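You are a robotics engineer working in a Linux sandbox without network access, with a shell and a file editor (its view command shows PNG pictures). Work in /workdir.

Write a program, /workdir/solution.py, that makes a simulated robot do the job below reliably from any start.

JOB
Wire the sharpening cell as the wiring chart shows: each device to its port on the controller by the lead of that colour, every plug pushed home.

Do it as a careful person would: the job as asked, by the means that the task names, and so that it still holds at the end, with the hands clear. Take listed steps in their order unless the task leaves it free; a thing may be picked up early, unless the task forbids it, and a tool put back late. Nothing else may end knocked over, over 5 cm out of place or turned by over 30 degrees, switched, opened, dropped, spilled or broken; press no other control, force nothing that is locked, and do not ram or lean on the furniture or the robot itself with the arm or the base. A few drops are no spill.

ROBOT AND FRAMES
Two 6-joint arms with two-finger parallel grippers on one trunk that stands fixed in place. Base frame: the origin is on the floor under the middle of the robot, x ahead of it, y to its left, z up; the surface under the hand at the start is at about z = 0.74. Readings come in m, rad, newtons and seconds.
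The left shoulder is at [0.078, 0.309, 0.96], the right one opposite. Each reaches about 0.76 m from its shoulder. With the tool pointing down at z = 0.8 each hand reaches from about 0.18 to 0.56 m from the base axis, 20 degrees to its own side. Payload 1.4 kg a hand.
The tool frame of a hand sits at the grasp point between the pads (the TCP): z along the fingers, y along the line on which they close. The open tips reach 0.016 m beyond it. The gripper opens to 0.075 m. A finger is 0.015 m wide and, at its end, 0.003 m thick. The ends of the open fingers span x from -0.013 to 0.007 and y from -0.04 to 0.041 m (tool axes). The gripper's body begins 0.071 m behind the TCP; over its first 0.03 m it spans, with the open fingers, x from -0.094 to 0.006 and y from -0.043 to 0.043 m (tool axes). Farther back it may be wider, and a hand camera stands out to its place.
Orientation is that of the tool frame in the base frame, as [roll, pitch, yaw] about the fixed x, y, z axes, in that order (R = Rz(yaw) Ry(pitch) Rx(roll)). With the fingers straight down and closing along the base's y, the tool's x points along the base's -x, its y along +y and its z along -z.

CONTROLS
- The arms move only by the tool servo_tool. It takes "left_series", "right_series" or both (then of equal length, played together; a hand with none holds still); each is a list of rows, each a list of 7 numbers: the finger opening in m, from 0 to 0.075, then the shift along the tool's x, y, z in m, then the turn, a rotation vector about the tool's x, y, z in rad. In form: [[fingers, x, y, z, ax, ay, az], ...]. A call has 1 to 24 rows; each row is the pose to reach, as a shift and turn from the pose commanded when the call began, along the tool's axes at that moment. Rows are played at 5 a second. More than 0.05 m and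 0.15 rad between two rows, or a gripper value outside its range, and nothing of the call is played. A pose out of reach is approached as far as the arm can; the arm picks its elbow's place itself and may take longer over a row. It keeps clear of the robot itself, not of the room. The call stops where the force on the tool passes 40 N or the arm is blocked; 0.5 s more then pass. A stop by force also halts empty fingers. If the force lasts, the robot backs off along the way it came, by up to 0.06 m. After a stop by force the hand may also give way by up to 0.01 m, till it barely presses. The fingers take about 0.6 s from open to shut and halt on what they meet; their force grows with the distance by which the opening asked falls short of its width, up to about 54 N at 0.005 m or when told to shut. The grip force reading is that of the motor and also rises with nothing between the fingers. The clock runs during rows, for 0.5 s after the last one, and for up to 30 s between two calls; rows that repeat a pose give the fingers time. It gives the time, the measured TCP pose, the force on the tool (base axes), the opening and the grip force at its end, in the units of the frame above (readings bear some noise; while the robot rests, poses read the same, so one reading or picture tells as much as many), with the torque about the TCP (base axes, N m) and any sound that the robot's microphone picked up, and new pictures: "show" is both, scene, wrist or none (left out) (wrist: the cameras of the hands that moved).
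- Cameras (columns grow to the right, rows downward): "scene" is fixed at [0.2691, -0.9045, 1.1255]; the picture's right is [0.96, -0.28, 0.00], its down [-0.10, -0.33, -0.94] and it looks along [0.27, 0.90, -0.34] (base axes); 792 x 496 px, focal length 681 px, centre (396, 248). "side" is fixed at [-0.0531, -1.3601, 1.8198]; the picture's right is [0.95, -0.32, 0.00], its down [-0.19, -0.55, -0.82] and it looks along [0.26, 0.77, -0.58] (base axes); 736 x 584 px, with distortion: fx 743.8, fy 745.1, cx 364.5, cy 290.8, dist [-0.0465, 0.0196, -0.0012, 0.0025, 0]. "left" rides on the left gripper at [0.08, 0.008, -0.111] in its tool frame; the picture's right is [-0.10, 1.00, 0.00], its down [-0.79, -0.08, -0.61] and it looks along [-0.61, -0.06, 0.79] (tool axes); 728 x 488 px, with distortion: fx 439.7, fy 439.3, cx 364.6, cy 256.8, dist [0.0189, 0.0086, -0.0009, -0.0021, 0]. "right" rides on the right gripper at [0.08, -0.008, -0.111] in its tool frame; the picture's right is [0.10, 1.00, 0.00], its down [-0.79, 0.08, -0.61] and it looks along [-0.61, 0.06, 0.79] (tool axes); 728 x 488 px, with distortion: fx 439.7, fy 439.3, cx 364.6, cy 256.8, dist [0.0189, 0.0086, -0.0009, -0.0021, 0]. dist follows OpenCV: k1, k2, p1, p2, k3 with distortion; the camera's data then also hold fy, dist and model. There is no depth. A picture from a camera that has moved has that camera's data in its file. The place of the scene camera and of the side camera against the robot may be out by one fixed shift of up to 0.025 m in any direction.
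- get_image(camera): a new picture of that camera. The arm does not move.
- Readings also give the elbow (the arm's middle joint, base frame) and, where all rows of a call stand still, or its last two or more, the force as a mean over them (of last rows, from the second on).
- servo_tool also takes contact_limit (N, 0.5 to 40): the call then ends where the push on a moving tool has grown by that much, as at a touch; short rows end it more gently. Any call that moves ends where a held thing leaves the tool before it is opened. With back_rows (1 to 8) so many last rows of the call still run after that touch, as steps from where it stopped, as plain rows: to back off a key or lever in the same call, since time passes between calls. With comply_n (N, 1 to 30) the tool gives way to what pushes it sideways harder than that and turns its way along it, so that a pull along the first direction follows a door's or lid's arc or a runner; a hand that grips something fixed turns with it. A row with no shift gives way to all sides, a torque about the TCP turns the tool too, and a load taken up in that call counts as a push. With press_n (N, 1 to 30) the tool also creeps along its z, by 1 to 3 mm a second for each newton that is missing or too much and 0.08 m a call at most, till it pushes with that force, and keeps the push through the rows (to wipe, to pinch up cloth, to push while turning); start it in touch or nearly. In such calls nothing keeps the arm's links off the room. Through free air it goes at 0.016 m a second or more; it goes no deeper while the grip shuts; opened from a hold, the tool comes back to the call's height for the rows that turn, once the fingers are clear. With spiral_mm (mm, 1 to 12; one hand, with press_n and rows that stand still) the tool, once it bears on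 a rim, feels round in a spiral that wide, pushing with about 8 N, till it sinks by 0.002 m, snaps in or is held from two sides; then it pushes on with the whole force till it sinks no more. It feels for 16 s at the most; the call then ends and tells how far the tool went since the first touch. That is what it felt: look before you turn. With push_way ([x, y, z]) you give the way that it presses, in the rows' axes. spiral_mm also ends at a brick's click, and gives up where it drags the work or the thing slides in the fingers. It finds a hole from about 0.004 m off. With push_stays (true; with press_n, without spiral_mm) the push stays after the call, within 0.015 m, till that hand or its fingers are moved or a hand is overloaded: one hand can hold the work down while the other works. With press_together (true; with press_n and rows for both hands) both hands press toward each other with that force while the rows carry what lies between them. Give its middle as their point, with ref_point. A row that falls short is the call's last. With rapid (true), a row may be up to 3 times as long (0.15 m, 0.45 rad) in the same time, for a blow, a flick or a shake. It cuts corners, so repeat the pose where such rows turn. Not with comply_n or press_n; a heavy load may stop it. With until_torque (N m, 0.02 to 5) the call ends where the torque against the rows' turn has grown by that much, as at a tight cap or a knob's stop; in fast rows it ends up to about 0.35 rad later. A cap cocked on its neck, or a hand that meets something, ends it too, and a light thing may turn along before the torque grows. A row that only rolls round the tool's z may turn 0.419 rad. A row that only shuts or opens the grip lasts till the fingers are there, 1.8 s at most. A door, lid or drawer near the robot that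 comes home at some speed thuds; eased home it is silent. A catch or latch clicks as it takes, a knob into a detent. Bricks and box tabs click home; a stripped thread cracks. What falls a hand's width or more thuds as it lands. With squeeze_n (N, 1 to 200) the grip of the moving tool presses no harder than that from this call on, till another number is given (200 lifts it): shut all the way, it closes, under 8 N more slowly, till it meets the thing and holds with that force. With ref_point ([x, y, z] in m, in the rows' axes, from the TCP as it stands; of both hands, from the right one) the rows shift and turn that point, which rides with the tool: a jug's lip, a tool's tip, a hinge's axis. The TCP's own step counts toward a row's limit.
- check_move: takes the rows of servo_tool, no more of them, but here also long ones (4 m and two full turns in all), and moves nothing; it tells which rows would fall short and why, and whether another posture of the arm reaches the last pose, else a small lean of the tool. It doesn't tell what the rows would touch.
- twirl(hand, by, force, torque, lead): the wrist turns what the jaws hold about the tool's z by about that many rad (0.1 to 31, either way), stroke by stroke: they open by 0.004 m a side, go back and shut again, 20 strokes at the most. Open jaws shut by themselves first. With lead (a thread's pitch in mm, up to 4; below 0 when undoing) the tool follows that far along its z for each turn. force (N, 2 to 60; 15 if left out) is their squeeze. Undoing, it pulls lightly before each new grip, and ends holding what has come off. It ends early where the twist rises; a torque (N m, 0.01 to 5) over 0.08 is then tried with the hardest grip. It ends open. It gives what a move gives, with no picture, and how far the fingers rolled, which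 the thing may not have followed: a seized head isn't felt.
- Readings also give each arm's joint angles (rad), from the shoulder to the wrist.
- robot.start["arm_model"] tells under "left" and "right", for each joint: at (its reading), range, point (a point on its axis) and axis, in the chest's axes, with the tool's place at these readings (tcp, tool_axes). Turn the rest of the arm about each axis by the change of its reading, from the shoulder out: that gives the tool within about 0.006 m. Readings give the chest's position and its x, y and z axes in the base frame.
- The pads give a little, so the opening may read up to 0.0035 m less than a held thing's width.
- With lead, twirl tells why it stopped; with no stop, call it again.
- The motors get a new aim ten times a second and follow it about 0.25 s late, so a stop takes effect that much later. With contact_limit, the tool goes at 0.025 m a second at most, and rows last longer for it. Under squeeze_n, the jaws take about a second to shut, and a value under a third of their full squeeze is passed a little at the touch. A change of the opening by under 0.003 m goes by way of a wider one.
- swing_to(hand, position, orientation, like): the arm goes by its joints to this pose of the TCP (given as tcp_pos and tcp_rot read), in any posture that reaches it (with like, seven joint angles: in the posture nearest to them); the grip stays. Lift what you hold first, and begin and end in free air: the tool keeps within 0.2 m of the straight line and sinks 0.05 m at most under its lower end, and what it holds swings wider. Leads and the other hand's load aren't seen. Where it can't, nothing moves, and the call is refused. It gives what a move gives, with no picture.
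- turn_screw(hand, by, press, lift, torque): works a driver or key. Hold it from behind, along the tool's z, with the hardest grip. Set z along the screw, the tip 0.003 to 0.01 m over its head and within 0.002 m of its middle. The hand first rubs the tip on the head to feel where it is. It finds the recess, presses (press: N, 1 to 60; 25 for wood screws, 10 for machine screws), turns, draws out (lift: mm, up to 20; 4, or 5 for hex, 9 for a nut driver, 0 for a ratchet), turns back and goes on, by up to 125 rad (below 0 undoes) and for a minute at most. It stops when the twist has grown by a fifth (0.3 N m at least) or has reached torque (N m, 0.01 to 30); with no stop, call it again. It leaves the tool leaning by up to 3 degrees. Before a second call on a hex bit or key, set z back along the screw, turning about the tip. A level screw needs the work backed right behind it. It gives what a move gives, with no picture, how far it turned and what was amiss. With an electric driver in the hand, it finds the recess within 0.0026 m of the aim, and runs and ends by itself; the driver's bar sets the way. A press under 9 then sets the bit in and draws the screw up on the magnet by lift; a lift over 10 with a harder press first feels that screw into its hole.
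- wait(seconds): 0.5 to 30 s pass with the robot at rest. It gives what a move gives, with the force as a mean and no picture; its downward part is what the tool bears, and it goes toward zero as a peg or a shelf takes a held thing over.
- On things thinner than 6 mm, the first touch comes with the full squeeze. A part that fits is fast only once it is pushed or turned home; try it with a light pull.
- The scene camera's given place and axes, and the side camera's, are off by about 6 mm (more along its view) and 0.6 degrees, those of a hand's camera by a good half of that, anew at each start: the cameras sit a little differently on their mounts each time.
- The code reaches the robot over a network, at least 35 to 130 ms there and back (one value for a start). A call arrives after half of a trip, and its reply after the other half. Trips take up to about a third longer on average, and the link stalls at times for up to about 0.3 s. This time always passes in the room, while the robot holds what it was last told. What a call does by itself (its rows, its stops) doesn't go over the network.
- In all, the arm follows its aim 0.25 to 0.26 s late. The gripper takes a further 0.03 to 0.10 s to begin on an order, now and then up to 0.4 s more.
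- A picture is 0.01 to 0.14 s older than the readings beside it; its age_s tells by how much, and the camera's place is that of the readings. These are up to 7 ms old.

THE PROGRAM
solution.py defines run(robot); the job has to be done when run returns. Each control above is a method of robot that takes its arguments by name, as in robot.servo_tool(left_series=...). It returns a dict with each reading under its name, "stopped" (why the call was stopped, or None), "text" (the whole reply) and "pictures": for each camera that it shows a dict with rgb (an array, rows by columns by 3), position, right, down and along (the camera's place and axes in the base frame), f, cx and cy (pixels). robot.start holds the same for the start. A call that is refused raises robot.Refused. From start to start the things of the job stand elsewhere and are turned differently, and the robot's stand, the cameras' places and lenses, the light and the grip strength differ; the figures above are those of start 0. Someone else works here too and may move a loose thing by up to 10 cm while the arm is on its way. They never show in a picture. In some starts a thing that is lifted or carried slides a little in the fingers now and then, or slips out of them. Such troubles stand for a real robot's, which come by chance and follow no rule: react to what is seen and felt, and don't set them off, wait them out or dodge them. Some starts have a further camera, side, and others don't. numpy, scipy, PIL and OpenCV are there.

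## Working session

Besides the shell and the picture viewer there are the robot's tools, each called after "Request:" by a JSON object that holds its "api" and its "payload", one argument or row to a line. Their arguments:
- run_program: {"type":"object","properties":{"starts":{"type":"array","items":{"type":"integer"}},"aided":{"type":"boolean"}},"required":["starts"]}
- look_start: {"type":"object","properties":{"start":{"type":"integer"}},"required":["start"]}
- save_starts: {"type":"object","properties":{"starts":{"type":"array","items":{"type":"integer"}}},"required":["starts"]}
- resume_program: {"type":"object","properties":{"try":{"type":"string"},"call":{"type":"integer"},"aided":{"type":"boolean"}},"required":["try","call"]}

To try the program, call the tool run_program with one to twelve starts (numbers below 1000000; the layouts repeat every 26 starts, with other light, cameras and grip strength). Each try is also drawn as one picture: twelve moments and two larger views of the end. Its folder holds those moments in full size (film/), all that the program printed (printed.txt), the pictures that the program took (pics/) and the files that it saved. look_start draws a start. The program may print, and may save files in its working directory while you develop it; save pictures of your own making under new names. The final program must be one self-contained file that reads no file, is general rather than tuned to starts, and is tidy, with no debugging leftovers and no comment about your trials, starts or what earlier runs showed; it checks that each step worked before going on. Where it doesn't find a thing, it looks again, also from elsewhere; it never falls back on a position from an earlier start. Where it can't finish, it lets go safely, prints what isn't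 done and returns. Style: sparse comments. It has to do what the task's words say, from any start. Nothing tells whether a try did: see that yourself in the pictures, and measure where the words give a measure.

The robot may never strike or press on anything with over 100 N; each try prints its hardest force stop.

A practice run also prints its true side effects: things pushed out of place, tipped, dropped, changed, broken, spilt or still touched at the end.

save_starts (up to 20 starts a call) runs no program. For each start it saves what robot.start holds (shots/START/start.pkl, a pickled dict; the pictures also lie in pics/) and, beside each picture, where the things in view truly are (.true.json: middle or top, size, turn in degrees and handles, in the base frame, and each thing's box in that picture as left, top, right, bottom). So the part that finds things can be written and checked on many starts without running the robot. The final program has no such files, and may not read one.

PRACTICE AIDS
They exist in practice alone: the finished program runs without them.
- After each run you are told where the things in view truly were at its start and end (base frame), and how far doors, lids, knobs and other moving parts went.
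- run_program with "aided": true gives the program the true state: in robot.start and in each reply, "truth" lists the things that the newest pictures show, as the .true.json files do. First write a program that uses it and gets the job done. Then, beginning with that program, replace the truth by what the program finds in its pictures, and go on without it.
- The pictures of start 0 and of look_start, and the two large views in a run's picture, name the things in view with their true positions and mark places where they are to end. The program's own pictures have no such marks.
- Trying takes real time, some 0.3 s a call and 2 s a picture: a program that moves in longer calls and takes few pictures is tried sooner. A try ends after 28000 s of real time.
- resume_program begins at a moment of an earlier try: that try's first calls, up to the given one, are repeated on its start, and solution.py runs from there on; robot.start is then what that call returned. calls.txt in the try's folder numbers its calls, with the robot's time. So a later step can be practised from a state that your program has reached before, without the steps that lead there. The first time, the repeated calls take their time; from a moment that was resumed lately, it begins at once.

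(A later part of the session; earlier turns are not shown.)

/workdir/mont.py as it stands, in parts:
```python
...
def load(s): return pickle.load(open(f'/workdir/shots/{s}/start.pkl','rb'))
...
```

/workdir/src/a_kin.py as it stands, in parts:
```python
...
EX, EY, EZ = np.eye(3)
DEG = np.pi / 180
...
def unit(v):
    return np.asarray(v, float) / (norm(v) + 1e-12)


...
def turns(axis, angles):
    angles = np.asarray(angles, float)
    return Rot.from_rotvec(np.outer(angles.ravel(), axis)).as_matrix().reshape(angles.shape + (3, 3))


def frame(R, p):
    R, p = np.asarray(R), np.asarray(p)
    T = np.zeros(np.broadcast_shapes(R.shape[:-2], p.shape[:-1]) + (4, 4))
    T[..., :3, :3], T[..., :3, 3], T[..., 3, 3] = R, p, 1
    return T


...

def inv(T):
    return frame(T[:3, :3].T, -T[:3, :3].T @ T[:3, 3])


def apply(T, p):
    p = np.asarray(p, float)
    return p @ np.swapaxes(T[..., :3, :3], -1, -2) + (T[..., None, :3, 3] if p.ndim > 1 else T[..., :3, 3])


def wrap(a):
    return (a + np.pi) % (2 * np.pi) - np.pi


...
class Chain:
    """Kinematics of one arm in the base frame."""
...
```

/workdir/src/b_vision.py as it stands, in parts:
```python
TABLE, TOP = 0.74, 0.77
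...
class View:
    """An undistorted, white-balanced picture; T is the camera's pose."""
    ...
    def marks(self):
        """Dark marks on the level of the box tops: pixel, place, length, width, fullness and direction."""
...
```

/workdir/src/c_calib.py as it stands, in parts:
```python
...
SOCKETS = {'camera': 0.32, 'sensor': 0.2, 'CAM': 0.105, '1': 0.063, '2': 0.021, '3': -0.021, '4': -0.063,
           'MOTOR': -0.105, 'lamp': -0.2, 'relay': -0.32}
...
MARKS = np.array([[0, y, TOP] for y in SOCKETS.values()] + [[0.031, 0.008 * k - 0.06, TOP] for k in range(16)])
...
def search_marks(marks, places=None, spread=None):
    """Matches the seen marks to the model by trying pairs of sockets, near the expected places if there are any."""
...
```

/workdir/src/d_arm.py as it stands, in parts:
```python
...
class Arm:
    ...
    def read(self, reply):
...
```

```bash
cd /workdir && cat src/d_arm.py src/x_dev.py build.py dev.py
```

```text
OPEN = 0.075
FRICTION = np.array([0.0055, 0.018, 0.015, 0.0095, 0.012, 0.011])


class Setback(Exception):
    """A step did not work out; the job may try again."""


class Arm:
    """One arm, driven through its joints' friction. Poses are true ones, by the calibration."""

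    def __init__(self, robot, hand, chain, cal):
        self.robot, self.hand, self.chain, self.cal = robot, hand, chain, cal
        self.side = 1 if hand == 'left' else -1
        self.q, self.way = chain.q0.copy(), np.zeros(6)
        self.aim, self.aim_q = chain.fk(chain.q0), chain.q0.copy()
        self.slack = np.array([-FRICTION, FRICTION])
        self.opening = OPEN
        self.read(robot.start)

    def read(self, reply):
        hand = self.hand
        q = np.array(reply[hand + '_joint angles'])[JOINTS]
        T, J = self.chain.jacobian(q)
        R = Rot.from_euler('xyz', reply[hand + '_tcp_rot']).as_matrix()
        trust = np.array([1 / 0.00015] * 3 + [1 / 0.001] * 3)
        e = np.r_[reply[hand + '_tcp_pos'] - T[:3, 3], rotvec(R @ T[:3, :3].T)] * trust
        J = J * trust[:, None]
        q = q + np.linalg.solve(J.T @ J + np.eye(6) / 0.0008 ** 2, J.T @ e)
        self.way = np.where(np.abs(q - self.q) > 0.003, np.clip((self.aim_q - q) / 0.005, -1, 1), self.way)
        self.q, self.reply = q, reply
        self.gap, self.force = reply[hand + '_finger_gap'], np.array(reply[hand + '_wrist_force'])

    @property
    def T(self):
        return self.cal.tool(self.hand, self.q, self.way)

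    def joints(self, T, margin=0.03):
        q = self.cal.joints(self.hand, T)
        return q if self.chain.margin(q) > margin else None

    def play(self, aims, **options):
        """Plays joint aims as rows; returns why the robot stopped, or None."""
        for first in range(0, len(aims), 16):
            poses = [self.chain.fk(q) for q in aims[first:first + 16]]
            rows = [[self.opening, *D[:3, 3], *rotvec(D[:3, :3])] for D in (inv(self.aim) @ T for T in poses)]
            reply = self.robot.servo_tool(**{self.hand + '_series': [[float(v) for v in row] for row in rows]},
                                          **options)
            self.aim, self.aim_q = poses[-1], aims[first + len(poses) - 1]
            self.read(reply)
            if reply['stopped']:
                if 'commanded pose is now the measured' in reply['text']:
                    self.aim, self.aim_q = self.chain.fk(self.q), self.q.copy()
                return reply['stopped']
        return None

    def steps(self, start, end, pace):
        """Joint values from start to end, so close that no row passes the pace (m) or the turning limit."""
        count = 1
        while True:
            qs = [start + (end - start) * k / count for k in range(count + 1)]
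            poses = [self.chain.fk(q) for q in qs]
            worst = max(max(d / pace, a / min(0.13, 6 * pace)) for d, a in map(apart, poses, poses[1:]))
            if worst <= 1:
                return qs[1:]
            count = max(count + 1, int(np.ceil(count * worst)))

    def follow(self, path, pace=0.03, **options):
        """Goes through motor angles, leading each joint by its friction."""
        aims, last, aim = [], self.q, self.aim_q
        for goal in path:
            for q in self.steps(last, goal, pace):
                way = np.sign(q - last) * (np.abs(goal - last) > 0.001)
                ahead = q + np.where(way > 0, self.slack[1], np.where(way < 0, self.slack[0], self.slack.mean(0)))
                aims += self.steps(aim, np.clip(ahead, self.chain.lo + 0.002, self.chain.hi - 0.002), 0.045)
                last, aim = q, aims[-1]
        before = self.q
        stopped = self.play(aims + [aim], **options)
        if not stopped:
            lag = aim - self.q
            for side, sign in enumerate((-1, 1)):
                moved = (way == sign) & (sign * (self.q - before) > 0.002) & (np.abs(lag) < 2.2 * FRICTION)
                self.slack[side] = np.where(moved, 0.6 * self.slack[side] + 0.4 * lag, self.slack[side])
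                self.slack[side] = 0.9 * self.slack[side] + 0.1 * sign * FRICTION
        return stopped

    def line(self, goal, start=None):
        """Motor angles along the straight way to a pose, or None."""
        start = self.T if start is None else start
        d, a = apart(start, goal)
        count = int(np.ceil(max(d / 0.025, a / 0.2, 1)))
        path = [self.joints(between(start, goal, k / count), 0.0) for k in range(1, count + 1)]
        return None if any(q is None for q in path) else path

    def move(self, goal, pace=0.03, within=None, **options):
        path = self.line(goal)
        if path is None:
            raise Setback('the %s arm cannot reach a pose' % self.hand)
        stopped = self.follow(path, pace, **options)
        if within and not stopped:
            stopped = self.settle(goal, within)
        return stopped

    def settle(self, goal, within, point=(0, 0, 0.01), tries=5):
        """Nudges the joints until a point of the tool is where the goal pose has it."""
        for _ in range(tries):
            T = self.T
            miss = apply(goal, point) - apply(T, point)
            twist = rotvec(goal[:3, :3] @ T[:3, :3].T)
            if norm(miss) < within and norm(twist) < 1.5 * DEG:
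                break
            _, p, a = self.chain.links(self.q)
            J = np.vstack([np.cross(a, apply(T, point) - p).T, 0.03 * a.T])
            e = np.r_[miss, 0.03 * twist]
            cost = np.array([1, 1.5, 1.2, 0.6, 0.6, 0.3]) * 0.03
            free = np.ones(6, bool)
            for _ in range(3):
                step = np.linalg.solve((J * free).T @ (J * free) + np.diag(cost ** 2) * 0.1, (J * free).T @ e)
                free &= np.abs(step) > 0.0012
            step *= free
            lag = self.aim_q - self.q
            edge = np.where(step > 0, self.slack[1], self.slack[0])
            taut = (lag * step > 0) & (np.abs(lag) > 0.6 * np.abs(edge))
            aim = self.q + step + np.where(free, np.where(taut, 0.3 * edge + 0.7 * lag, edge), 0.7 * lag)
            stopped = self.play(self.steps(self.aim_q, aim, 0.045) + [aim])
            if stopped:
                return stopped
        return None

    def grip(self, opening, rows=2, **options):
        self.opening = opening
        return self.play([self.aim_q] * rows, **options)

    def look(self):
        view = View(self.robot.get_image(camera=self.hand)['pictures'][self.hand])
        view.hand, view.q, view.way = self.hand, self.q.copy(), self.way.copy()
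        self.cal.locate(view)
        return view
import pickle
np.set_printoptions(precision=4,suppress=True,linewidth=170)
def show(v): return (255*np.clip(v.rgb*.75,0,1)**.8).astype(np.uint8)
def setup(robot):
    st=robot.start; chest=np.array([0,0,.96])
    ch={h:Chain(st['arm_model'][h],chest) for h in ('left','right')}
    cal=Calibration(ch,{h:inv(ch[h].fk(ch[h].q0))@View(st['pictures'][h]).T for h in ch})
    return cal,{h:Arm(robot,h,ch[h],cal) for h in ch}
def rep(arm,T,tag=''):
    print(tag,arm.hand,'miss',((arm.T[:3,3]-T[:3,3])*1e3).round(1),np.degrees(rotvec(arm.T[:3,:3]@T[:3,:3].T)).round(1),'gap',arm.gap,'F',arm.force,arm.reply['stopped'])
def survey(robot,cal,arms):
    for a in arms.values(): a.move(frame(attitude(),[.28,a.side*.40,1.0]))
    for a in arms.values():
        v=a.look(); print('tips',cal.learn_tips(v))
    for a in (arms['right'],arms['left']):
        s=a.side
        a.move(frame(attitude(),[.30,s*.08,.98])); v=a.look(); print(cal.learn(v),cal.learn_tips(v),cal.place)
        for y,x,z,yaw,lean,side in [(0.0,.02,.90,-25,25,0),(-.04,-.03,.93,-30,10,-20),(.05,.0,.87,10,15,15),(.14,0,.95,-60,0,0),(.28,0,.95,0,10,0)]:
            T=frame(attitude(s*yaw*DEG,lean*DEG,s*side*DEG),[cal.place[0]+x,cal.place[1]+s*y,z])
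            if a.joints(T) is None: print('skip'); continue
            a.move(T); v=a.look(); print(cal.learn(v),cal.learn_tips(v),cal.place,np.std(cal.misfit[-1])*440); rep(a,T)
        a.move(frame(attitude(),[.28,s*.40,1.0]))
    for h in arms: x=cal.x[h]; print(h,np.degrees(x[:6]).round(1),np.degrees(x[30:33]).round(2),(x[33:]*1e3).round(1))
def state_save(name,cal,arms,**kw):
    pickle.dump(dict(x=cal.x,place=cal.place,sights=cal.sights,tips=cal.tips,mounts=cal.mounts,arms={h:{k:v for k,v in a.__dict__.items() if k not in('robot','chain','cal','reply')} for h,a in arms.items()},**kw),open(name,'wb'))
def draw_plug(im,v,colour,C,col=(255,0,255)):
    half,pin,_=PLUGS[colour]
    p,n=plug_outline(v,colour,C); P=apply(C,p); uv=v.pixels(P)+n*(BEVEL*v.f[0]/P[:,2])[:,None]
    for u in np.vstack([uv,v.pixels(apply(C,[[0,0,half[2]+pin]]))]):
        if v.inside(u,1): im[int(round(u[1])),int(round(u[0]))]=col
    return im
def crop(im,u,r=90,k=2):
    return cv2.resize(cv2.getRectSubPix(im,(2*r,2*r),(float(round(u[0]))+.5,float(round(u[1]))+.5)),None,fx=k,fy=k,interpolation=cv2.INTER_NEAREST)
def put(n,im): cv2.imwrite(n+'.png',im[...,::-1])
def state_load(robot,name):
    S=pickle.load(open(name,'rb')); st=pickle.load(open('/workdir/shots/%d/start.pkl'%S.get('start',0),'rb'))
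    ch={h:Chain(st['arm_model'][h],np.array([0,0,.96])) for h in ('left','right')}
    cal=Calibration(ch,S['mounts']); cal.x,cal.place,cal.sights,cal.tips=S['x'],S['place'],S['sights'],S['tips']
    arms={}
    for h in ch:
        a=Arm.__new__(Arm); a.__dict__.update(S['arms'][h]); a.robot,a.chain,a.cal=robot,ch[h],cal; arms[h]=a
    return cal,arms,S
import sys,glob,re
final='--final' in sys.argv
files=[a for a in sys.argv[1:] if a[0]!='-']
files=sorted(glob.glob('/workdir/src/[a-w]_*.py'))+([] if final else ['/workdir/src/x_dev.py'])+files
s='\n\n'.join(open(f).read().rstrip('\n')+'\n' for f in files)
if final: s=''.join(l for l in s.splitlines(True) if not l.rstrip().endswith('#D'))
open('/workdir/solution.py','w').write(s)
import glob,json,time
from mont import *
for f in sorted(glob.glob('/workdir/src/[a-w]_*.py')): exec(compile(open(f).read(),f,'exec'))
np.set_printoptions(precision=4,suppress=True,linewidth=170)
def truth(s):
    T={}
    for c in ['scene','right','left','side']:
        for t in json.load(open(f'/workdir/shots/{s}/pics/000_{c}.true.json'))['things']:
            if 'plug' in t['name']: T[(t['name'].split()[0],tuple(t['centre']))]=t
    return T
def show(v): return (255*np.clip(v.rgb*.75,0,1)**.8).astype(np.uint8)
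def meas(r,h): return frame(Rot.from_euler('xyz',r[h+'_tcp_rot']).as_matrix(),r[h+'_tcp_pos'])
```

```bash
cd /workdir && cat src/y_exp1.py src/y_exp2.py src/y_exp3.py src/y_exp5.py mont.py m.py; cat tmp/t9.py; ls runs; ls shots/0 shots/0/pics; cat shots/0/pics/000_scene.true.json | head -c 3000
```

```text
def run(robot):
    cal,arms=setup(robot); survey(robot,cal,arms); state_save('state0.pkl',cal,arms)
    A,B=arms['right'],arms['left']
    colour='green'; P=lying(colour,(.457,-.206),(-86-90)*DEG); P[:3,3]-=.003*P[:3,2]
    def grasp(P,h):
        z=-EZ; x=unit(P[:3,2]*[1,1,0]); R=np.c_[x,np.cross(z,x),z]
        return frame(R,np.r_[P[:2,3]-x[:2]*.007,TABLE+.016+h])
    A.opening=.035
    A.move(frame(attitude(0,15*DEG),[.45,-.3,.98])); A.move(grasp(P,.14))
    for h in (.04,.012):
        A.move(grasp(P,h),within=.0015); rep(A,grasp(P,h)); v=A.look()
        P,g,b=fit_plug([v],colour,P,[.01,.01,.003,.02,.02,.3]); print('plug',P[:3,3],P[:3,2],g,b)
        put(f'pick{h}',crop(draw_plug(show(v),v,colour,inv(v.T)@P),v.project(P[:3,3])))
    T=grasp(P,0.001); A.move(T,.006,within=.001); rep(A,T); A.look()
    T=grasp(P,-0.004); print(A.move(T,.002)); rep(A,T,'touch'); print(A.T[2,3]-.016)
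    A.grip(0.0,4,squeeze_n=30); rep(A,T,'grip'); print(A.reply['text'])
    H=inv(A.T)@P
    def inhand(H,tag):
        v=A.look(); H,g,b=fit_plug([v],colour,H,[.004,.001,.004,.01,.3,.01],[v.mount])
        print(tag,'in hand',H[:3,3]*1e3,'phi',np.degrees(np.arctan2(H[0,2],H[2,2])),H[1,2],g,b,'gap',A.gap)
        put(tag,crop(draw_plug(show(v),v,colour,inv(v.mount)@H),v.pixels(apply(inv(v.mount),H[:3,3])),130)); return H
    H=inhand(H,'gripped')
    A.move(grasp(P,.14)); H=inhand(H,'lifted')
    TA=frame(attitude(0,0,40*DEG),[.42,-.05,.90]); print(A.move(TA,within=.002)); rep(A,TA); H=inhand(H,'presented')
    robot.get_image(camera='scene')
    B.opening=0.0
    zb=-TA[:3,1]; xb=TA[:3,0]; RB=np.c_[xb,np.cross(zb,xb),zb]
    TB=frame(RB,apply(TA,[-.02,.05,.03])); print(B.move(frame(RB,TB[:3,3]+[0,.08,.08]))); print(B.move(TB,within=.002)); rep(B,TB); put('side',show(B.look()))
    state_save('state.pkl',cal,arms,H=H,TA=TA,RB=RB)
def run(robot):
    cal,arms,S=state_load(robot,'/workdir/runs/007_start0/state.pkl')
    A,B=arms['right'],arms['left']; colour='green'; H=S['H']; RB=S['RB']
    H=frame(rot(EY*90*DEG),[.009,0,.0095])
    def inhand(H,tag):
        v=A.look(); w=B.look(); cams=[v.mount,inv(A.T)@w.T]
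        H,g,b=fit_plug([v,w],colour,H,[.004,.001,.004,.01,.3,.01],cams)
        print(tag,'in hand',H[:3,3]*1e3,'phi',np.degrees(np.arctan2(H[0,2],H[2,2])).round(1),H[1,2].round(3),round(g,2),round(b,2),'gap',A.gap,A.reply['right_finger_force'] if hasattr(A,'reply') else '')
        put(tag,np.vstack([crop(draw_plug(show(u),u,colour,inv(c)@H),u.pixels(apply(inv(c),[.01,0,.02])),130) for u,c in zip((v,w),cams)])); return H
    TA=A.T; RB=TA[:3,:3]@rot(-EZ*40*DEG)@TA[:3,:3].T@RB
    print(TA[:3,:3].T@RB)
    def at(ang,y,r=.031): return frame(RB,apply(TA,[.002+r*np.sin(ang*DEG),y,.0095+r*np.cos(ang*DEG)])-RB@[.001,0,.016])
    print(B.move(at(125,.04,.05))); H=inhand(H,'q'); print(B.move(at(125,-.004),.01,within=.0015)); rep(B,at(125,-.004)); H=inhand(H,'p0')
    A.grip(0.0,3,squeeze_n=2)
    for k,ang in enumerate((90,60,30)):
        T=at(ang,-.004); print(B.move(T,.004)); rep(B,T); rep(A,TA)
        H=frame(rot(EY*(ang-15)*DEG),[.002+.007*np.sin((ang-15)*DEG),0,.0095+.007*np.cos((ang-15)*DEG)])
        H=inhand(H,f'p{k+1}')
    A.grip(0.0,4,squeeze_n=200)
    B.move(at(55,.0,.05),.01); B.move(at(65,.05,.05)); H=inhand(H,'p4')
    state_save('state.pkl',cal,arms,H=H,TA=TA,RB=RB)
def run(robot):
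    cal,arms,S=state_load(robot,'/workdir/runs/010_start0/state.pkl')
    A,B=arms['right'],arms['left']; colour='green'; H=S['H']; RB=S['RB']; TA=S['TA']; LOG=[]
    def held(phi): return frame(rot(EY*phi*DEG),[.002+.009*np.sin(phi*DEG),0,.0095+.009*np.cos(phi*DEG)])
    def inhand(H,tag,both=True):
        V=[A.look()]+([B.look()] if both else []); cams=[V[0].mount]+[inv(A.T)@w.T for w in V[1:]]
        H,g,b=fit_plug(V,colour,H,[.003,.001,.003,.01,.3,.01],cams)
        print(tag,'in hand',H[:3,3]*1e3,'phi',np.degrees(np.arctan2(H[0,2],H[2,2])).round(1),H[1,2].round(3),round(g,2),round(b,2),'gap',A.gap)
        put(tag,np.vstack([crop(draw_plug(show(u),u,colour,u.fitted),u.pixels(u.fitted[:3,3]),110) for u in V])); return H
    def at(ang,y,r=.031): return frame(RB,apply(TA,[.002+r*np.sin(ang*DEG),y,.0095+r*np.cos(ang*DEG)])-RB@[.001,0,.016])
    H=inhand(held(48),'q')
    B.move(at(85,.02,.045)); B.move(at(80,-.008,.033),.01)
    A.grip(0.0,3,squeeze_n=2)
    B.follow([q for a in (60,40,20,10) for q in B.line(at(a,-.008,.033))[-1:]],.005); rep(B,at(10,-.008,.033))
    A.grip(0.0,4,squeeze_n=200)
    B.move(at(45,.0,.05),.01); B.move(at(55,.04,.05)); H=inhand(held(28),'p4')
    B.move(at(75,.06,.04)); H=inhand(H,'p5')
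    B.move(frame(attitude(),[.30,.25,.95]))
    phi=np.arctan2(H[0,2],H[2,2]); tip=apply(H,[0,0,.029])
    def over(h,yaw=10*DEG):
        R=attitude(yaw,phi); return frame(R,cal.socket('2')+[0,0,h]-R@tip)
    A.move(over(.08)); A.move(over(.02),within=.0015); v=A.look(); print(cal.learn(v)); A.move(over(.005),.005,within=.0007); rep(A,over(.005))
    v=A.look(); print(cal.learn(v)); rep(A,over(.005)); H=inhand(H,'over',False)
    state_save('state.pkl',cal,arms,H=H)
    robot.get_image(camera='scene')
def run(robot):
    cal,arms=setup(robot); A=arms['right']; LOG=[]; rng=np.random.default_rng(0)
    A.opening=0.0
    for (x,y,yaw,lean) in [(.47,-.33,0,0),(.52,-.12,30,25),(.42,-.48,-60,15)]:
        R=attitude(yaw*DEG,lean*DEG)
        A.move(frame(R,[x,y,.92])); A.move(frame(R,[x,y,.775])); A.move(frame(R,[x,y,.748]),.004)
        q0=A.q.copy(); J=A.chain.jacobian(q0)[1][:3]
        for k in range(14):
            F=np.r_[rng.normal(0,2.,2),-rng.uniform(8,20)]
            aim=q0+J.T@F/np.array([80,80,80,40,15,15])
            s=A.play(A.steps(A.aim_q,aim,.01)+[aim]*3); r=A.reply
            LOG.append((A.q.copy(),A.aim_q.copy(),np.array(r.get('right_mean force',A.force)),np.array(r['right_wrist_torque']),F,s))
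        A.move(frame(R,[x,y,.92]))
    pickle.dump(LOG,open('log.pkl','wb'))
    A.move(frame(attitude(20*DEG,10*DEG),[.33,-.15,.87]))
    C=[]
    for k in range(150):
        Ts=[]
        while len(Ts)<1:
            T=frame(attitude(rng.uniform(-70,120)*DEG,rng.uniform(0,55)*DEG,rng.uniform(-20,20)*DEG),[rng.uniform(.25,.34),rng.uniform(-.42,.1),rng.uniform(.78,.95)])
            if A.chain.margin(A.chain.ik(T))>.05: Ts.append(T)
        rows=[[0.0,*D[:3,3].tolist(),*rotvec(D[:3,:3]).tolist()] for D in (inv(A.aim)@T for T in Ts)]
        r=robot.check_move(right_series=rows); C.append((Ts[0],r['text']))
    pickle.dump(C,open('check.pkl','wb'))
import pickle,sys,numpy as np,cv2
def load(s): return pickle.load(open(f'/workdir/shots/{s}/start.pkl','rb'))
def mont(ims,cols,w=None):
    H=max(i.shape[0] for i in ims);W=max(i.shape[1] for i in ims)
    rows=(len(ims)+cols-1)//cols
    o=np.zeros((H*rows,W*cols,3),np.uint8)
    for k,i in enumerate(ims):
        if i.ndim==2: i=np.dstack([i]*3)
        o[(k//cols)*H:(k//cols)*H+i.shape[0],(k%cols)*W:(k%cols)*W+i.shape[1]]=i
    if w: o=cv2.resize(o,(w,int(o.shape[0]*w/o.shape[1])),interpolation=cv2.INTER_AREA)
    return o
def save(n,i): cv2.imwrite(n,i[...,::-1] if i.ndim==3 else i)
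if __name__=='__main__':
    cam=sys.argv[1]; ss=[int(x) for x in sys.argv[3:]]
    ims=[]
    for s in ss:
        i=load(s)['pictures'][cam]['rgb'].copy()
        cv2.putText(i,str(s),(10,30),0,1,(255,0,255),2); ims.append(i)
    save(sys.argv[2],mont(ims,2))
def plot(series,w=500,h=330,title='',xl=None,yl=None,lines=True):
    im=np.full((h,w,3),255,np.uint8)
    X=np.concatenate([s[0] for s in series]);Y=np.concatenate([s[1] for s in series])
    x0,x1=xl or (X.min(),X.max());y0,y1=yl or (Y.min(),Y.max())
    f=lambda x,y:(int(40+(x-x0)/(x1-x0+1e-12)*(w-50)),int(h-20-(y-y0)/(y1-y0+1e-12)*(h-45)))
    cols=[(220,0,0),(0,150,0),(0,0,220),(200,120,0),(160,0,160),(0,150,150),(0,0,0)]
    if y0<0<y1: cv2.line(im,f(x0,0),f(x1,0),(190,190,190))
    if x0<0<x1: cv2.line(im,f(0,y0),f(0,y1),(190,190,190))
    for k,(x,y) in enumerate(series):
        p=[f(a,b) for a,b in zip(x,y)]
        for a in p: cv2.circle(im,a,2,cols[k%7],-1)
        if lines:
            for a,b in zip(p,p[1:]): cv2.line(im,a,b,cols[k%7],1,cv2.LINE_AA)
    for t,p in [(title,(50,14)),(f'{y1:.3g}',(0,28)),(f'{y0:.3g}',(0,h-20)),(f'{x0:.3g}',(40,h-4)),(f'{x1:.3g}',(w-45,h-4))]: cv2.putText(im,t,p,0,.42,(0,0,0),1,cv2.LINE_AA)
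    return im
import sys,cv2
from mont import *
# m.py out cols width files...
ims=[cv2.imread(f)[...,::-1] for f in sys.argv[4:]]
save(sys.argv[1],mont(ims,int(sys.argv[2]),int(sys.argv[3]) or None))
from dev import *
def wire(im,v,lo,hi,row,col=(255,0,255),k=1):
    C=np.array([[x,y,z] for x in (lo[0],hi[0]) for y in (lo[1],hi[1]) for z in (lo[2],hi[2])])+[*row,0]
    P=apply(inv(v.T),C)
    if (P[:,2]<.03).any(): return
    U=v.pixels(P)*k+(k-1)/2
    for a in range(8):
        for b in (1,2,4):
            if not a&b: cv2.line(im,tuple(np.round(U[a]).astype(int).tolist()),tuple(np.round(U[a|b]).astype(int).tolist()),col,1,cv2.LINE_AA)
def views(s):
    log=pickle.load(open(f'runs/005_start{s}/log.pkl','rb')); d=log[0]
    ch={h:Chain(d['arm_model'][h],np.array([0,0,.96])) for h in ('left','right')}
    Calibration.SPREAD[39:41]=.002; Calibration.MEAN[40]=-.005; Calibration.SPREAD[36:38]=.008
    cal=Calibration(ch,{h:inv(ch[h].fk(ch[h].q0))@View(d['pictures'][h]).T for h in ch})
    def mk(r,h):
        v=View(r['pictures'][h]); v.hand=h; v.q=ch[h].ik(meas(r,h)); v.way=np.tanh((r['qc']-v.q)/.005) if 'qc' in r else np.zeros(6); cal.locate(v); return v
    V=[]
    for h in ('right','left'): cal.learn(mk(d,h))
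    for r in log[1:]:
        if r.get('pictures'): v=mk(r,r['hand']); cal.learn(v); v.im=show(v); v.rgb=v.grey=v.hue=v.sat=v.val=None; V.append(v)
    for v in V: cal.locate(v)
    return cal.place,[v.__dict__ for v in V]
if __name__=='__main__':
    P,V=views(2); pickle.dump((P,V),open('tmp/V.pkl','wb')); print(P)
    ims=[]
    for k,v in enumerate(V):
        i=v['im'].copy(); cv2.putText(i,str(k),(10,60),0,2,(255,0,255),3); ims.append(i)
    save('tmp/b.png',mont(ims,8,2000))
003_start0
004_start0
005_start0
005_start1
005_start2
006_start0
007_start0
008_start0
009_start0
010_start0
011_start0
012_start0
013_start0
014_start0
014_start1
015_start1
shots/0:
pics
start.pkl

shots/0/pics:
000_left.json
000_left.png
000_left.true.json
000_right.json
000_right.png
000_right.true.json
000_scene.json
000_scene.png
000_scene.true.json
000_side.json
000_side.png
000_side.true.json
{"time_s": 0.0, "things": [{"name": "blue lead", "centre": [0.611, 0.245, 0.742], "corners": [[0.554, 0.154, 0.745], [0.658, 0.201, 0.742], [0.642, 0.299, 0.742], [0.513, 0.288, 0.745]], "top_z": 0.745, "box": [347, 209, 436, 237]}, {"name": "blue plug", "centre": [0.493, 0.282, 0.745], "size": [0.017, 0.01, 0.046], "yaw": -73.0, "tilt": 90, "foot_top_z": [0.74, 0.75], "box": [323, 213, 347, 222]}, {"name": "blue plug", "centre": [0.534, 0.148, 0.745], "size": [0.017, 0.01, 0.046], "yaw": -73.0, "tilt": 90, "foot_top_z": [0.74, 0.75], "box": [363, 233, 388, 243]}, {"name": "yellow lead", "centre": [0.556, 0.051, 0.743], "corners": [[0.478, -0.022, 0.746], [0.591, -0.004, 0.742], [0.6, 0.095, 0.742], [0.472, 0.117, 0.746]], "top_z": 0.747, "box": [345, 243, 443, 279]}, {"name": "yellow plug", "centre": [0.448, 0.116, 0.746], "size": [0.013, 0.013, 0.051], "yaw": -87.0, "tilt": 90, "foot_top_z": [0.74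, 0.753], "box": [314, 243, 346, 254]}, {"name": "yellow plug", "centre": [0.455, -0.023, 0.746], "size": [0.013, 0.013, 0.051], "yaw": -87.0, "tilt": 90, "foot_top_z": [0.74, 0.753], "box": [337, 273, 371, 286]}, {"name": "green lead", "centre": [0.557, -0.129, 0.743], "corners": [[0.48, -0.204, 0.746], [0.603, -0.167, 0.742], [0.594, -0.082, 0.742], [0.471, -0.064, 0.746]], "top_z": 0.747, "box": [373, 282, 493, 333]}, {"name": "green plug", "centre": [0.448, -0.066, 0.746], "size": [0.013, 0.013, 0.051], "yaw": -86.0, "tilt": 90, "foot_top_z": [0.74, 0.753], "box": [338, 285, 374, 298]}, {"name": "green plug", "centre": [0.457, -0.206, 0.746], "size": [0.013, 0.013, 0.051], "yaw": -86.0, "tilt": 90, "foot_top_z": [0.74, 0.753], "box": [370, 327, 411, 343]}, {"name": "red lead", "centre": [0.613, -0.397, 0.743], "corners": [[0.629, -0.455, 0.742], [0.666, -0.362, 0.742], [0.564, -0.302, 0.746], [0.511, -0.432, 0.746]], "top_z": 0.747, "box": [509, 359, 654, 448]}, {"name": "red plug", "centre": [0.544, -0.294, 0.746], "size": [0.013, 0.013, 0.046], "yaw": -112.0, "tilt": 90, "foot_top_z": [0.74, 0.753], "box": [466, 352, 509, 368]}, {"name": "red plug", "centre": [0.492, -0.424, 0.746], "size": [0.013, 0.013, 0.046], "yaw": -112.0, "tilt": 90, "foot_top_z": [0.74, 0.753], "box": [466, 425, 518, 445]}, {"name": "door lever", "centre": [0.039, 0.572, 1.021], "handles": [[0.008, 0.494, 1.022]], "moves": "turns", "axis": [0.0, -1.0, 0.0], "pivot": [0.078, 0.552, 1.02], "now": -0.0, "shut_open": [0.0, 40.0], "box": [15, 56, 54, 70]}]}
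```

View /workdir/start0/pics/000_scene.png

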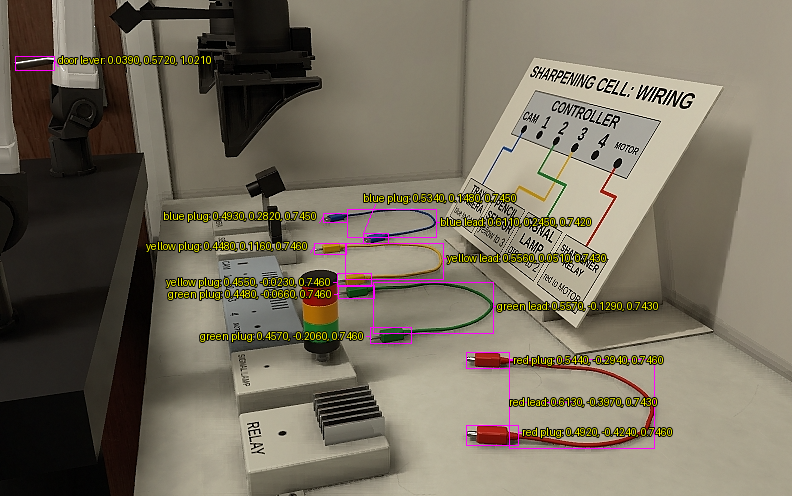

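View /workdir/start0/pics/000_right.png

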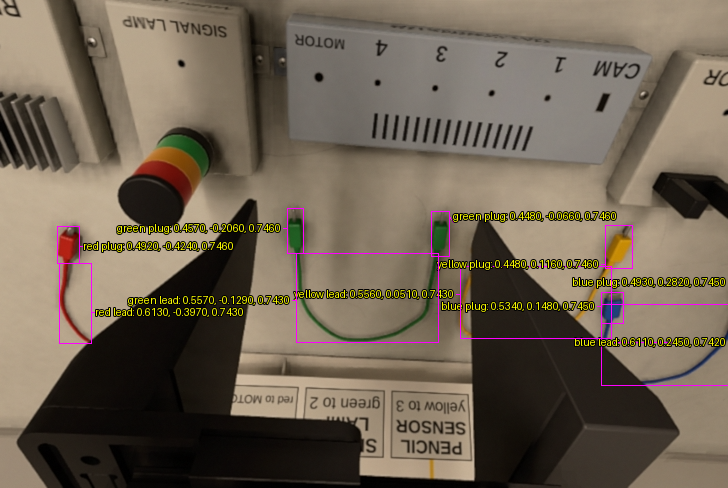

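```bash
cd /workdir && cat > tmp/a.py <<'E'
from dev import *
st=load(0); ch={h:Chain(st['arm_model'][h],np.array([0,0,.96])) for h in ('left','right')}
for h in ch:
    c=ch[h]; print(h,'wrist',c.wrist,'drop',c.drop,'lo',c.lo,'hi',c.hi,'sh',c.shoulder,c.foot,c.upper,c.fore,c.signs)
R={}
for s in range(26):
    st=load(s); ch={h:Chain(st['arm_model'][h],np.array([0,0,.96])) for h in ('left','right')}
    pl=None
    for cam in ('right','left','scene','side'):
        if cam not in st['pictures']: continue
        v=View(st['pictures'][cam]); m=v.marks(); p=search_marks(m)
        if np.sum(p[:,0]<10)>=4: pl=np.mean(m[p[:,1],2:4]-MARKS[p[:,0],:2],0); break
    T={}
    for c in st['pictures']:
        for t in json.load(open(f'/workdir/shots/{s}/pics/000_{c}.true.json'))['things']:
            if 'plug' in t['name']: T[(t['name'].split()[0],tuple(t['centre']))]=t
    print(s,cam,pl if pl is None else pl.round(3),' '.join('%s(%.2f,%.2f,%d)'%(k[0][0],*k[1][:2],wrap((t['yaw']+90)*DEG)/DEG) for k,t in sorted(T.items(),key=lambda a:-a[0][1][1])))
    R[s]=(pl,[(k[0],k[1],t['yaw']) for k,t in T.items()])
pickle.dump(R,open('tmp/layouts.pkl','wb'))
E
cp tmp/a.py ./_a.py && python3 _a.py; rm _a.py
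```

```text
left wrist [-0.044   0.0001 -0.1663] drop 0.07400879884355138 lo [-2.5831 -1.5359  0.0349 -1.5359  0.0349 -2.0595] hi [3.0194 2.0595 3.0543 1.5359 3.1067 2.0595] sh [0.02 0.96] [0.06 0.3 ] 0.2639677252998933 0.252268428464602 [-1.  1.  1.]
right wrist [-0.044   0.     -0.1663] drop 0.07398974215974641 lo [-2.5831 -1.5359  0.0349 -1.5359  0.0349 -2.0595] hi [3.0194 2.0595 3.0543 1.5359 3.1067 2.0595] sh [0.02 0.96] [ 0.06 -0.3 ] 0.2640329714259184 0.25222071683349084 [ 1. -1. -1.]
0 right [ 0.305 -0.08 ] b(0.49,0.28,17) b(0.53,0.15,17) y(0.45,0.12,2) y(0.46,-0.02,2) g(0.45,-0.07,4) g(0.46,-0.21,4) r(0.54,-0.29,-22) r(0.49,-0.42,-22)
1 right [ 0.42 -0.02] b(0.59,0.23,-24) b(0.59,0.09,-36) y(0.53,0.01,24) g(0.66,-0.03,-33) y(0.58,-0.11,29) g(0.60,-0.17,-27) r(0.56,-0.28,4) r(0.57,-0.42,4)
2 right [0.402 0.028] b(0.60,0.31,-26) b(0.54,0.18,-26) y(0.61,0.11,11) g(0.60,0.02,9) y(0.63,-0.03,11) g(0.63,-0.12,9) r(0.58,-0.18,29) r(0.65,-0.30,29)
3 right [0.432 0.04 ] b(0.66,0.34,-29) b(0.59,0.22,-29) y(0.63,0.08,-11) g(0.59,0.00,13) y(0.60,-0.06,-11) g(0.62,-0.13,11) r(0.55,-0.16,9) r(0.57,-0.29,11)
4 left [ 0.311 -0.096] b(0.54,0.18,4) y(0.49,0.09,9) b(0.56,0.05,4) y(0.52,-0.05,9) g(0.51,-0.14,-4) r(0.46,-0.18,-11) g(0.49,-0.28,-4) r(0.43,-0.32,-11)
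5 right [ 0.346 -0.03 ] b(0.45,0.39,31) b(0.52,0.27,31) y(0.55,0.16,-13) y(0.52,0.02,-13) g(0.51,-0.04,-8) r(0.61,-0.14,-4) g(0.49,-0.17,-9) r(0.60,-0.28,-4)
6 right [ 0.392 -0.04 ] b(0.57,0.34,24) b(0.62,0.21,24) y(0.56,0.12,24) y(0.62,-0.00,24) g(0.60,-0.08,0) r(0.63,-0.15,-2) g(0.61,-0.22,0) r(0.62,-0.29,-2)
7 right [ 0.344 -0.043] b(0.54,0.36,0) b(0.54,0.22,0) y(0.55,0.04,2) g(0.58,-0.06,-22) y(0.55,-0.10,2) g(0.53,-0.19,-22) r(0.60,-0.23,2) r(0.60,-0.37,2)
8 side None b(0.59,0.21,-36) y(0.56,0.15,-2) b(0.52,0.09,-36) y(0.57,0.01,4) g(0.51,-0.04,29) g(0.58,-0.17,27) r(0.56,-0.30,-4) r(0.55,-0.44,-4)
9 right [ 0.39  -0.037] b(0.59,0.33,27) b(0.65,0.21,27) y(0.61,0.12,-35) y(0.53,0.01,-36) g(0.62,-0.03,4) g(0.63,-0.17,4) r(0.55,-0.22,18) r(0.59,-0.35,18)
10 left [0.399 0.025] b(0.58,0.29,-22) b(0.52,0.17,-22) y(0.60,0.09,-2) g(0.54,0.02,0) y(0.59,-0.05,-2) g(0.55,-0.12,0) r(0.55,-0.20,35) r(0.62,-0.32,35)
11 left [ 0.352 -0.04 ] b(0.53,0.38,-6) b(0.52,0.24,-6) g(0.45,0.04,9) y(0.54,0.01,11) g(0.47,-0.10,9) y(0.57,-0.12,11) r(0.62,-0.22,22) r(0.68,-0.35,22)
12 right [ 0.413 -0.123] b(0.64,0.21,-11) b(0.61,0.08,-11) y(0.58,0.02,8) y(0.60,-0.11,8) g(0.51,-0.15,6) g(0.53,-0.29,6) r(0.56,-0.40,36) r(0.64,-0.51,36)
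13 right [0.399 0.044] b(0.49,0.45,22) b(0.55,0.32,22) y(0.57,0.14,29) g(0.57,0.07,-9) y(0.64,0.02,29) g(0.55,-0.07,-9) r(0.54,-0.22,-4) r(0.53,-0.36,-4)
14 right [ 0.392 -0.139] b(0.61,0.22,2) b(0.61,0.08,2) y(0.61,-0.07,-4) g(0.56,-0.12,9) y(0.60,-0.21,-4) g(0.58,-0.25,9) r(0.67,-0.34,-27) r(0.61,-0.46,-27)
15 right [ 0.357 -0.033] b(0.62,0.22,-4) y(0.51,0.13,9) b(0.61,0.08,-4) g(0.54,0.07,-13) y(0.53,-0.01,9) g(0.50,-0.07,-13) r(0.64,-0.24,-13) r(0.61,-0.38,-13)
16 right [0.395 0.012] b(0.56,0.44,2) b(0.57,0.30,2) y(0.53,0.16,22) g(0.54,0.09,29) y(0.58,0.03,24) g(0.60,-0.03,31) r(0.54,-0.12,20) r(0.59,-0.25,20)
17 right [ 0.391 -0.086] b(0.67,0.26,-33) b(0.59,0.14,-33) y(0.59,0.07,-22) g(0.55,-0.00,26) y(0.56,-0.07,-24) g(0.61,-0.12,24) r(0.60,-0.23,-2) r(0.60,-0.37,-2)
18 left [ 0.409 -0.043] b(0.56,0.40,-9) b(0.54,0.27,-9) y(0.65,0.12,-22) y(0.59,-0.01,-22) g(0.63,-0.07,-35) g(0.55,-0.18,-35) r(0.60,-0.26,-13) r(0.57,-0.40,-13)
19 right [ 0.413 -0.018] b(0.64,0.25,-9) y(0.52,0.11,27) b(0.61,0.11,-9) g(0.53,0.05,-8) y(0.58,-0.01,27) g(0.51,-0.09,-8) r(0.57,-0.24,-9) r(0.55,-0.38,-9)
20 left [0.413 0.   ] b(0.61,0.42,-17) b(0.57,0.28,-17) y(0.57,0.08,29) g(0.60,0.01,22) y(0.64,-0.04,29) g(0.65,-0.11,22) r(0.56,-0.24,-8) r(0.54,-0.38,-8)
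21 right [0.413 0.022] b(0.57,0.40,29) b(0.64,0.28,29) y(0.63,0.14,4) g(0.59,0.10,-2) y(0.64,0.01,4) g(0.58,-0.04,-2) r(0.57,-0.08,15) r(0.61,-0.21,15)
22 right [0.42  0.042] b(0.56,0.43,18) b(0.60,0.30,18) y(0.53,0.28,0) y(0.53,0.14,0) g(0.53,0.03,-4) g(0.52,-0.11,-4) r(0.56,-0.20,-4) r(0.55,-0.34,-4)
23 right [ 0.358 -0.08 ] b(0.59,0.28,0) b(0.58,0.14,0) g(0.56,-0.02,27) y(0.46,-0.04,-2) g(0.62,-0.15,27) y(0.46,-0.18,-2) r(0.53,-0.32,8) r(0.55,-0.46,8)
24 left [0.395 0.028] b(0.62,0.40,-8) b(0.60,0.26,-8) y(0.57,0.07,24) g(0.58,-0.00,0) y(0.63,-0.06,24) g(0.59,-0.14,0) r(0.54,-0.18,31) r(0.61,-0.30,31)
25 left [0.406 0.003] b(0.57,0.34,27) b(0.63,0.22,27) y(0.62,0.17,-20) g(0.62,0.09,-33) y(0.57,0.04,-20) g(0.54,-0.02,-33) r(0.64,-0.09,20) r(0.69,-0.22,20)
```

View /workdir/runs/012_start0/film.png

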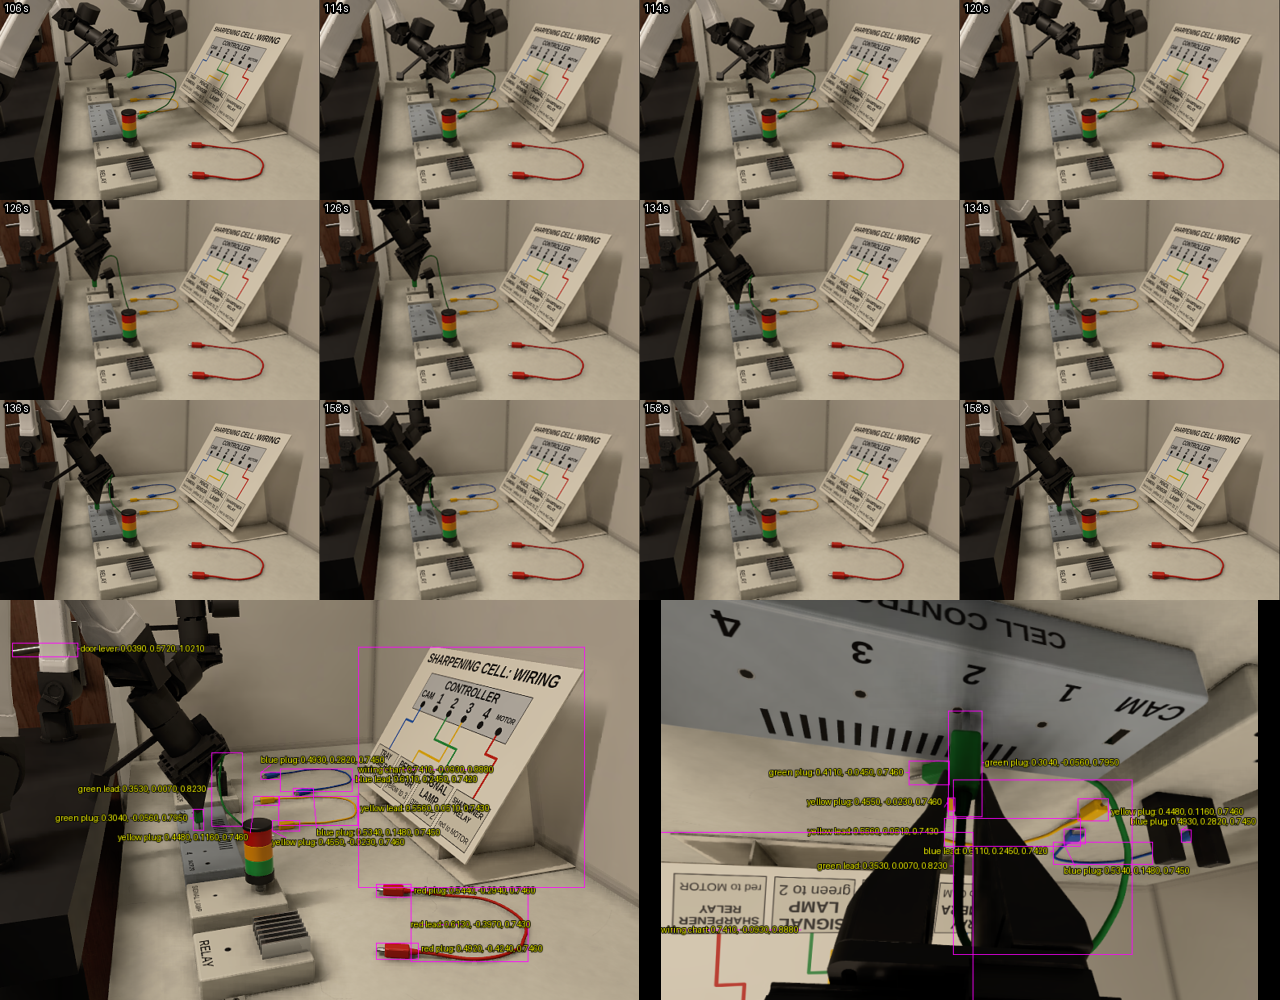

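```bash
cd /workdir && cat > src/d_room.py <<'E'
PAD = np.array([0.001, 0, 0.0095])
CRUISE = 0.915
# Blocks that stand on the table, in the row's frame: x from, x to, y from, y to, top.
FIXTURES = np.array([[-0.032, 0.048, -0.13, 0.13, TOP]]
                    + [[-0.035, 0.085, y - 0.0425, y + 0.0425, TOP] for y in (0.32, 0.2, -0.2, -0.32)]
                    + [[0.04, 0.076, -0.218, -0.182, 0.868], [0.035, 0.08, -0.35, -0.29, 0.795],
                       [0.05, 0.07, 0.175, 0.225, 0.815], [0.031, 0.085, 0.304, 0.336, 0.853],
                       [-1.0, 1.0, 0.62, 1.0, 2.0]])
STAND = np.array([-1.0, 0.172, -0.43, 0.43, 0.865])
CHART = np.array([0.335, -0.235, 0.21])
CHART_FACE = unit([-0.30, 0, 0.155])


def held(phi, psi, s):
    """A plug's pose in the tool: tipped by phi from the fingers' way, rolled by psi, gripped s ahead of its middle."""
    R = turns(EY, phi) @ turns(EZ, psi)
    return frame(R, PAD - np.asarray(s)[..., None] * R[..., :3, 2])


def grip_of(H):
    """The tipping angle of a held plug, and where along it the pads lie."""
    return float(np.arctan2(H[0, 2], H[2, 2])), float((PAD - H[:3, 3]) @ H[:3, 2])


def finger_balls(opening, depths):
    balls = []
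    for depth in depths:
        r = (0.003 + 0.25 * depth) / 2
        flat, sloped = 0.006 - r, -0.003 - 0.75 * depth + 1.25 * r
        for x in np.linspace(flat, sloped, 3 if depth < 0.03 else 4):
            balls += [[x, way * (opening / 2 + r), 0.016 - depth, r] for way in (-1, 1)]
    return balls


def hand_balls(side, opening, fine=False):
    """Spheres (x, y, z, radius) that stand for a hand, in its tool frame."""
    depths = ((0.0018, 0.0045, 0.008, 0.012, 0.017, 0.023, 0.031, 0.041, 0.053, 0.067, 0.08) if fine
              else (0.0018, 0.011, 0.025, 0.045, 0.07))
    body = [[x, y, -0.086, 0.019] for x in (-0.078, -0.044, -0.01) for y in (-0.03, 0, 0.03)]
    return np.array(finger_balls(opening, depths) + body + [
        [-0.044, 0, -0.125, 0.037], [-0.044, 0, -0.166, 0.05], [0.005, 0, -0.135, 0.016], [0.042, 0, -0.125, 0.014],
        [0.08, 0.008 * side, -0.111, 0.021]])


def hand_lumps(side):
    return np.array([[-0.005, 0, -0.005, 0.022], [-0.025, 0, -0.04, 0.038], [-0.044, 0, -0.09, 0.066],
                     [-0.044, 0, -0.166, 0.052], [0.03, 0, -0.128, 0.025], [0.08, 0.008 * side, -0.111, 0.023]])


def placed(T, balls):
    centres = apply(T, balls[:, :3])
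    return np.concatenate([centres, np.broadcast_to(balls[:, 3:], centres.shape[:-1] + (1,))], -1)


def gaps(a, b):
    """Distances between all spheres of two sets."""
    square = ((a[..., :3] ** 2).sum(-1)[..., None] + (b[..., :3] ** 2).sum(-1)[..., None, :]
              - 2 * a[..., :3] @ np.swapaxes(b[..., :3], -1, -2))
    return np.sqrt(np.maximum(square, 0)) - a[..., 3:] - b[..., None, :, 3]


class Room:
    """What the hands must keep clear of."""

    def __init__(self, cal):
        self.cal = cal
        self.plugged = set()

    def blocks(self):
        if self.cal.place is None:
            return np.array([STAND, [0.2, 1.0, -1.0, 1.0, 0.87]])
        plugs = [[-0.009, 0.009, SOCKETS[name] - 0.009, SOCKETS[name] + 0.009, TOP + 0.045] for name in self.plugged]
        return np.vstack([np.vstack([FIXTURES] + plugs) + np.r_[np.repeat(self.cal.place, 2), 0], STAND])

    def clearance(self, balls):
        """How far each sphere is from the things on the table, the stand and the wall."""
        x, y, z, r = np.moveaxis(balls, -1, 0)
        nearest = np.full(x.shape, 1.0)
        for x0, x1, y0, y1, top in self.blocks():
            dx, dy, dz = np.maximum(x0 - x, x - x1), np.maximum(y0 - y, y - y1), z - top
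            outside = np.sqrt(np.maximum(dx, 0) ** 2 + np.maximum(dy, 0) ** 2 + np.maximum(dz, 0) ** 2)
            nearest = np.minimum(nearest, outside + np.minimum(np.maximum(np.maximum(dx, dy), dz), 0))
        if self.cal.place is not None:
            x, y = x - self.cal.place[0], y - self.cal.place[1]
            face = (x - CHART[0]) * CHART_FACE[0] + (z - TABLE) * CHART_FACE[2]
            nearest = np.minimum(nearest, np.maximum(np.maximum(face, z - 1.05), np.maximum(CHART[1] - y, y - CHART[2])))
        return nearest - r

    def level(self, place):
        """The height of what lies under a place."""
        x0, x1, y0, y1, top = self.blocks().T
        under = (x0 < place[0]) & (place[0] < x1) & (y0 < place[1]) & (place[1] < y1) & (top <= TOP)
        return TOP if under.any() else TABLE
E
git init -q . 2>/dev/null; git mv -k src/d_arm.py src/e_arm.py 2>/dev/null; [ -f src/d_arm.py ] && mv src/d_arm.py src/e_arm.py; rm -rf .git; ls src
python3 - <<'E'
import re
s=open('/workdir/src/a_kin.py').read()
s=s.replace('''def inv(T):
    return frame(T[:3, :3].T, -T[:3, :3].T @ T[:3, 3])
''','''def inv(T):
    R = np.swapaxes(T[..., :3, :3], -1, -2)
    return frame(R, -(R @ T[..., :3, 3:])[..., 0])
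''')
open('/workdir/src/a_kin.py','w').write(s)
E
```

```text
a_kin.py
b_vision.py
c_calib.py
d_room.py
e_arm.py
x_dev.py
x_id.py
x_survey.py
y_exp1.py
y_exp2.py
y_exp3.py
y_exp4.py
y_exp5.py
y_exp6.py
```

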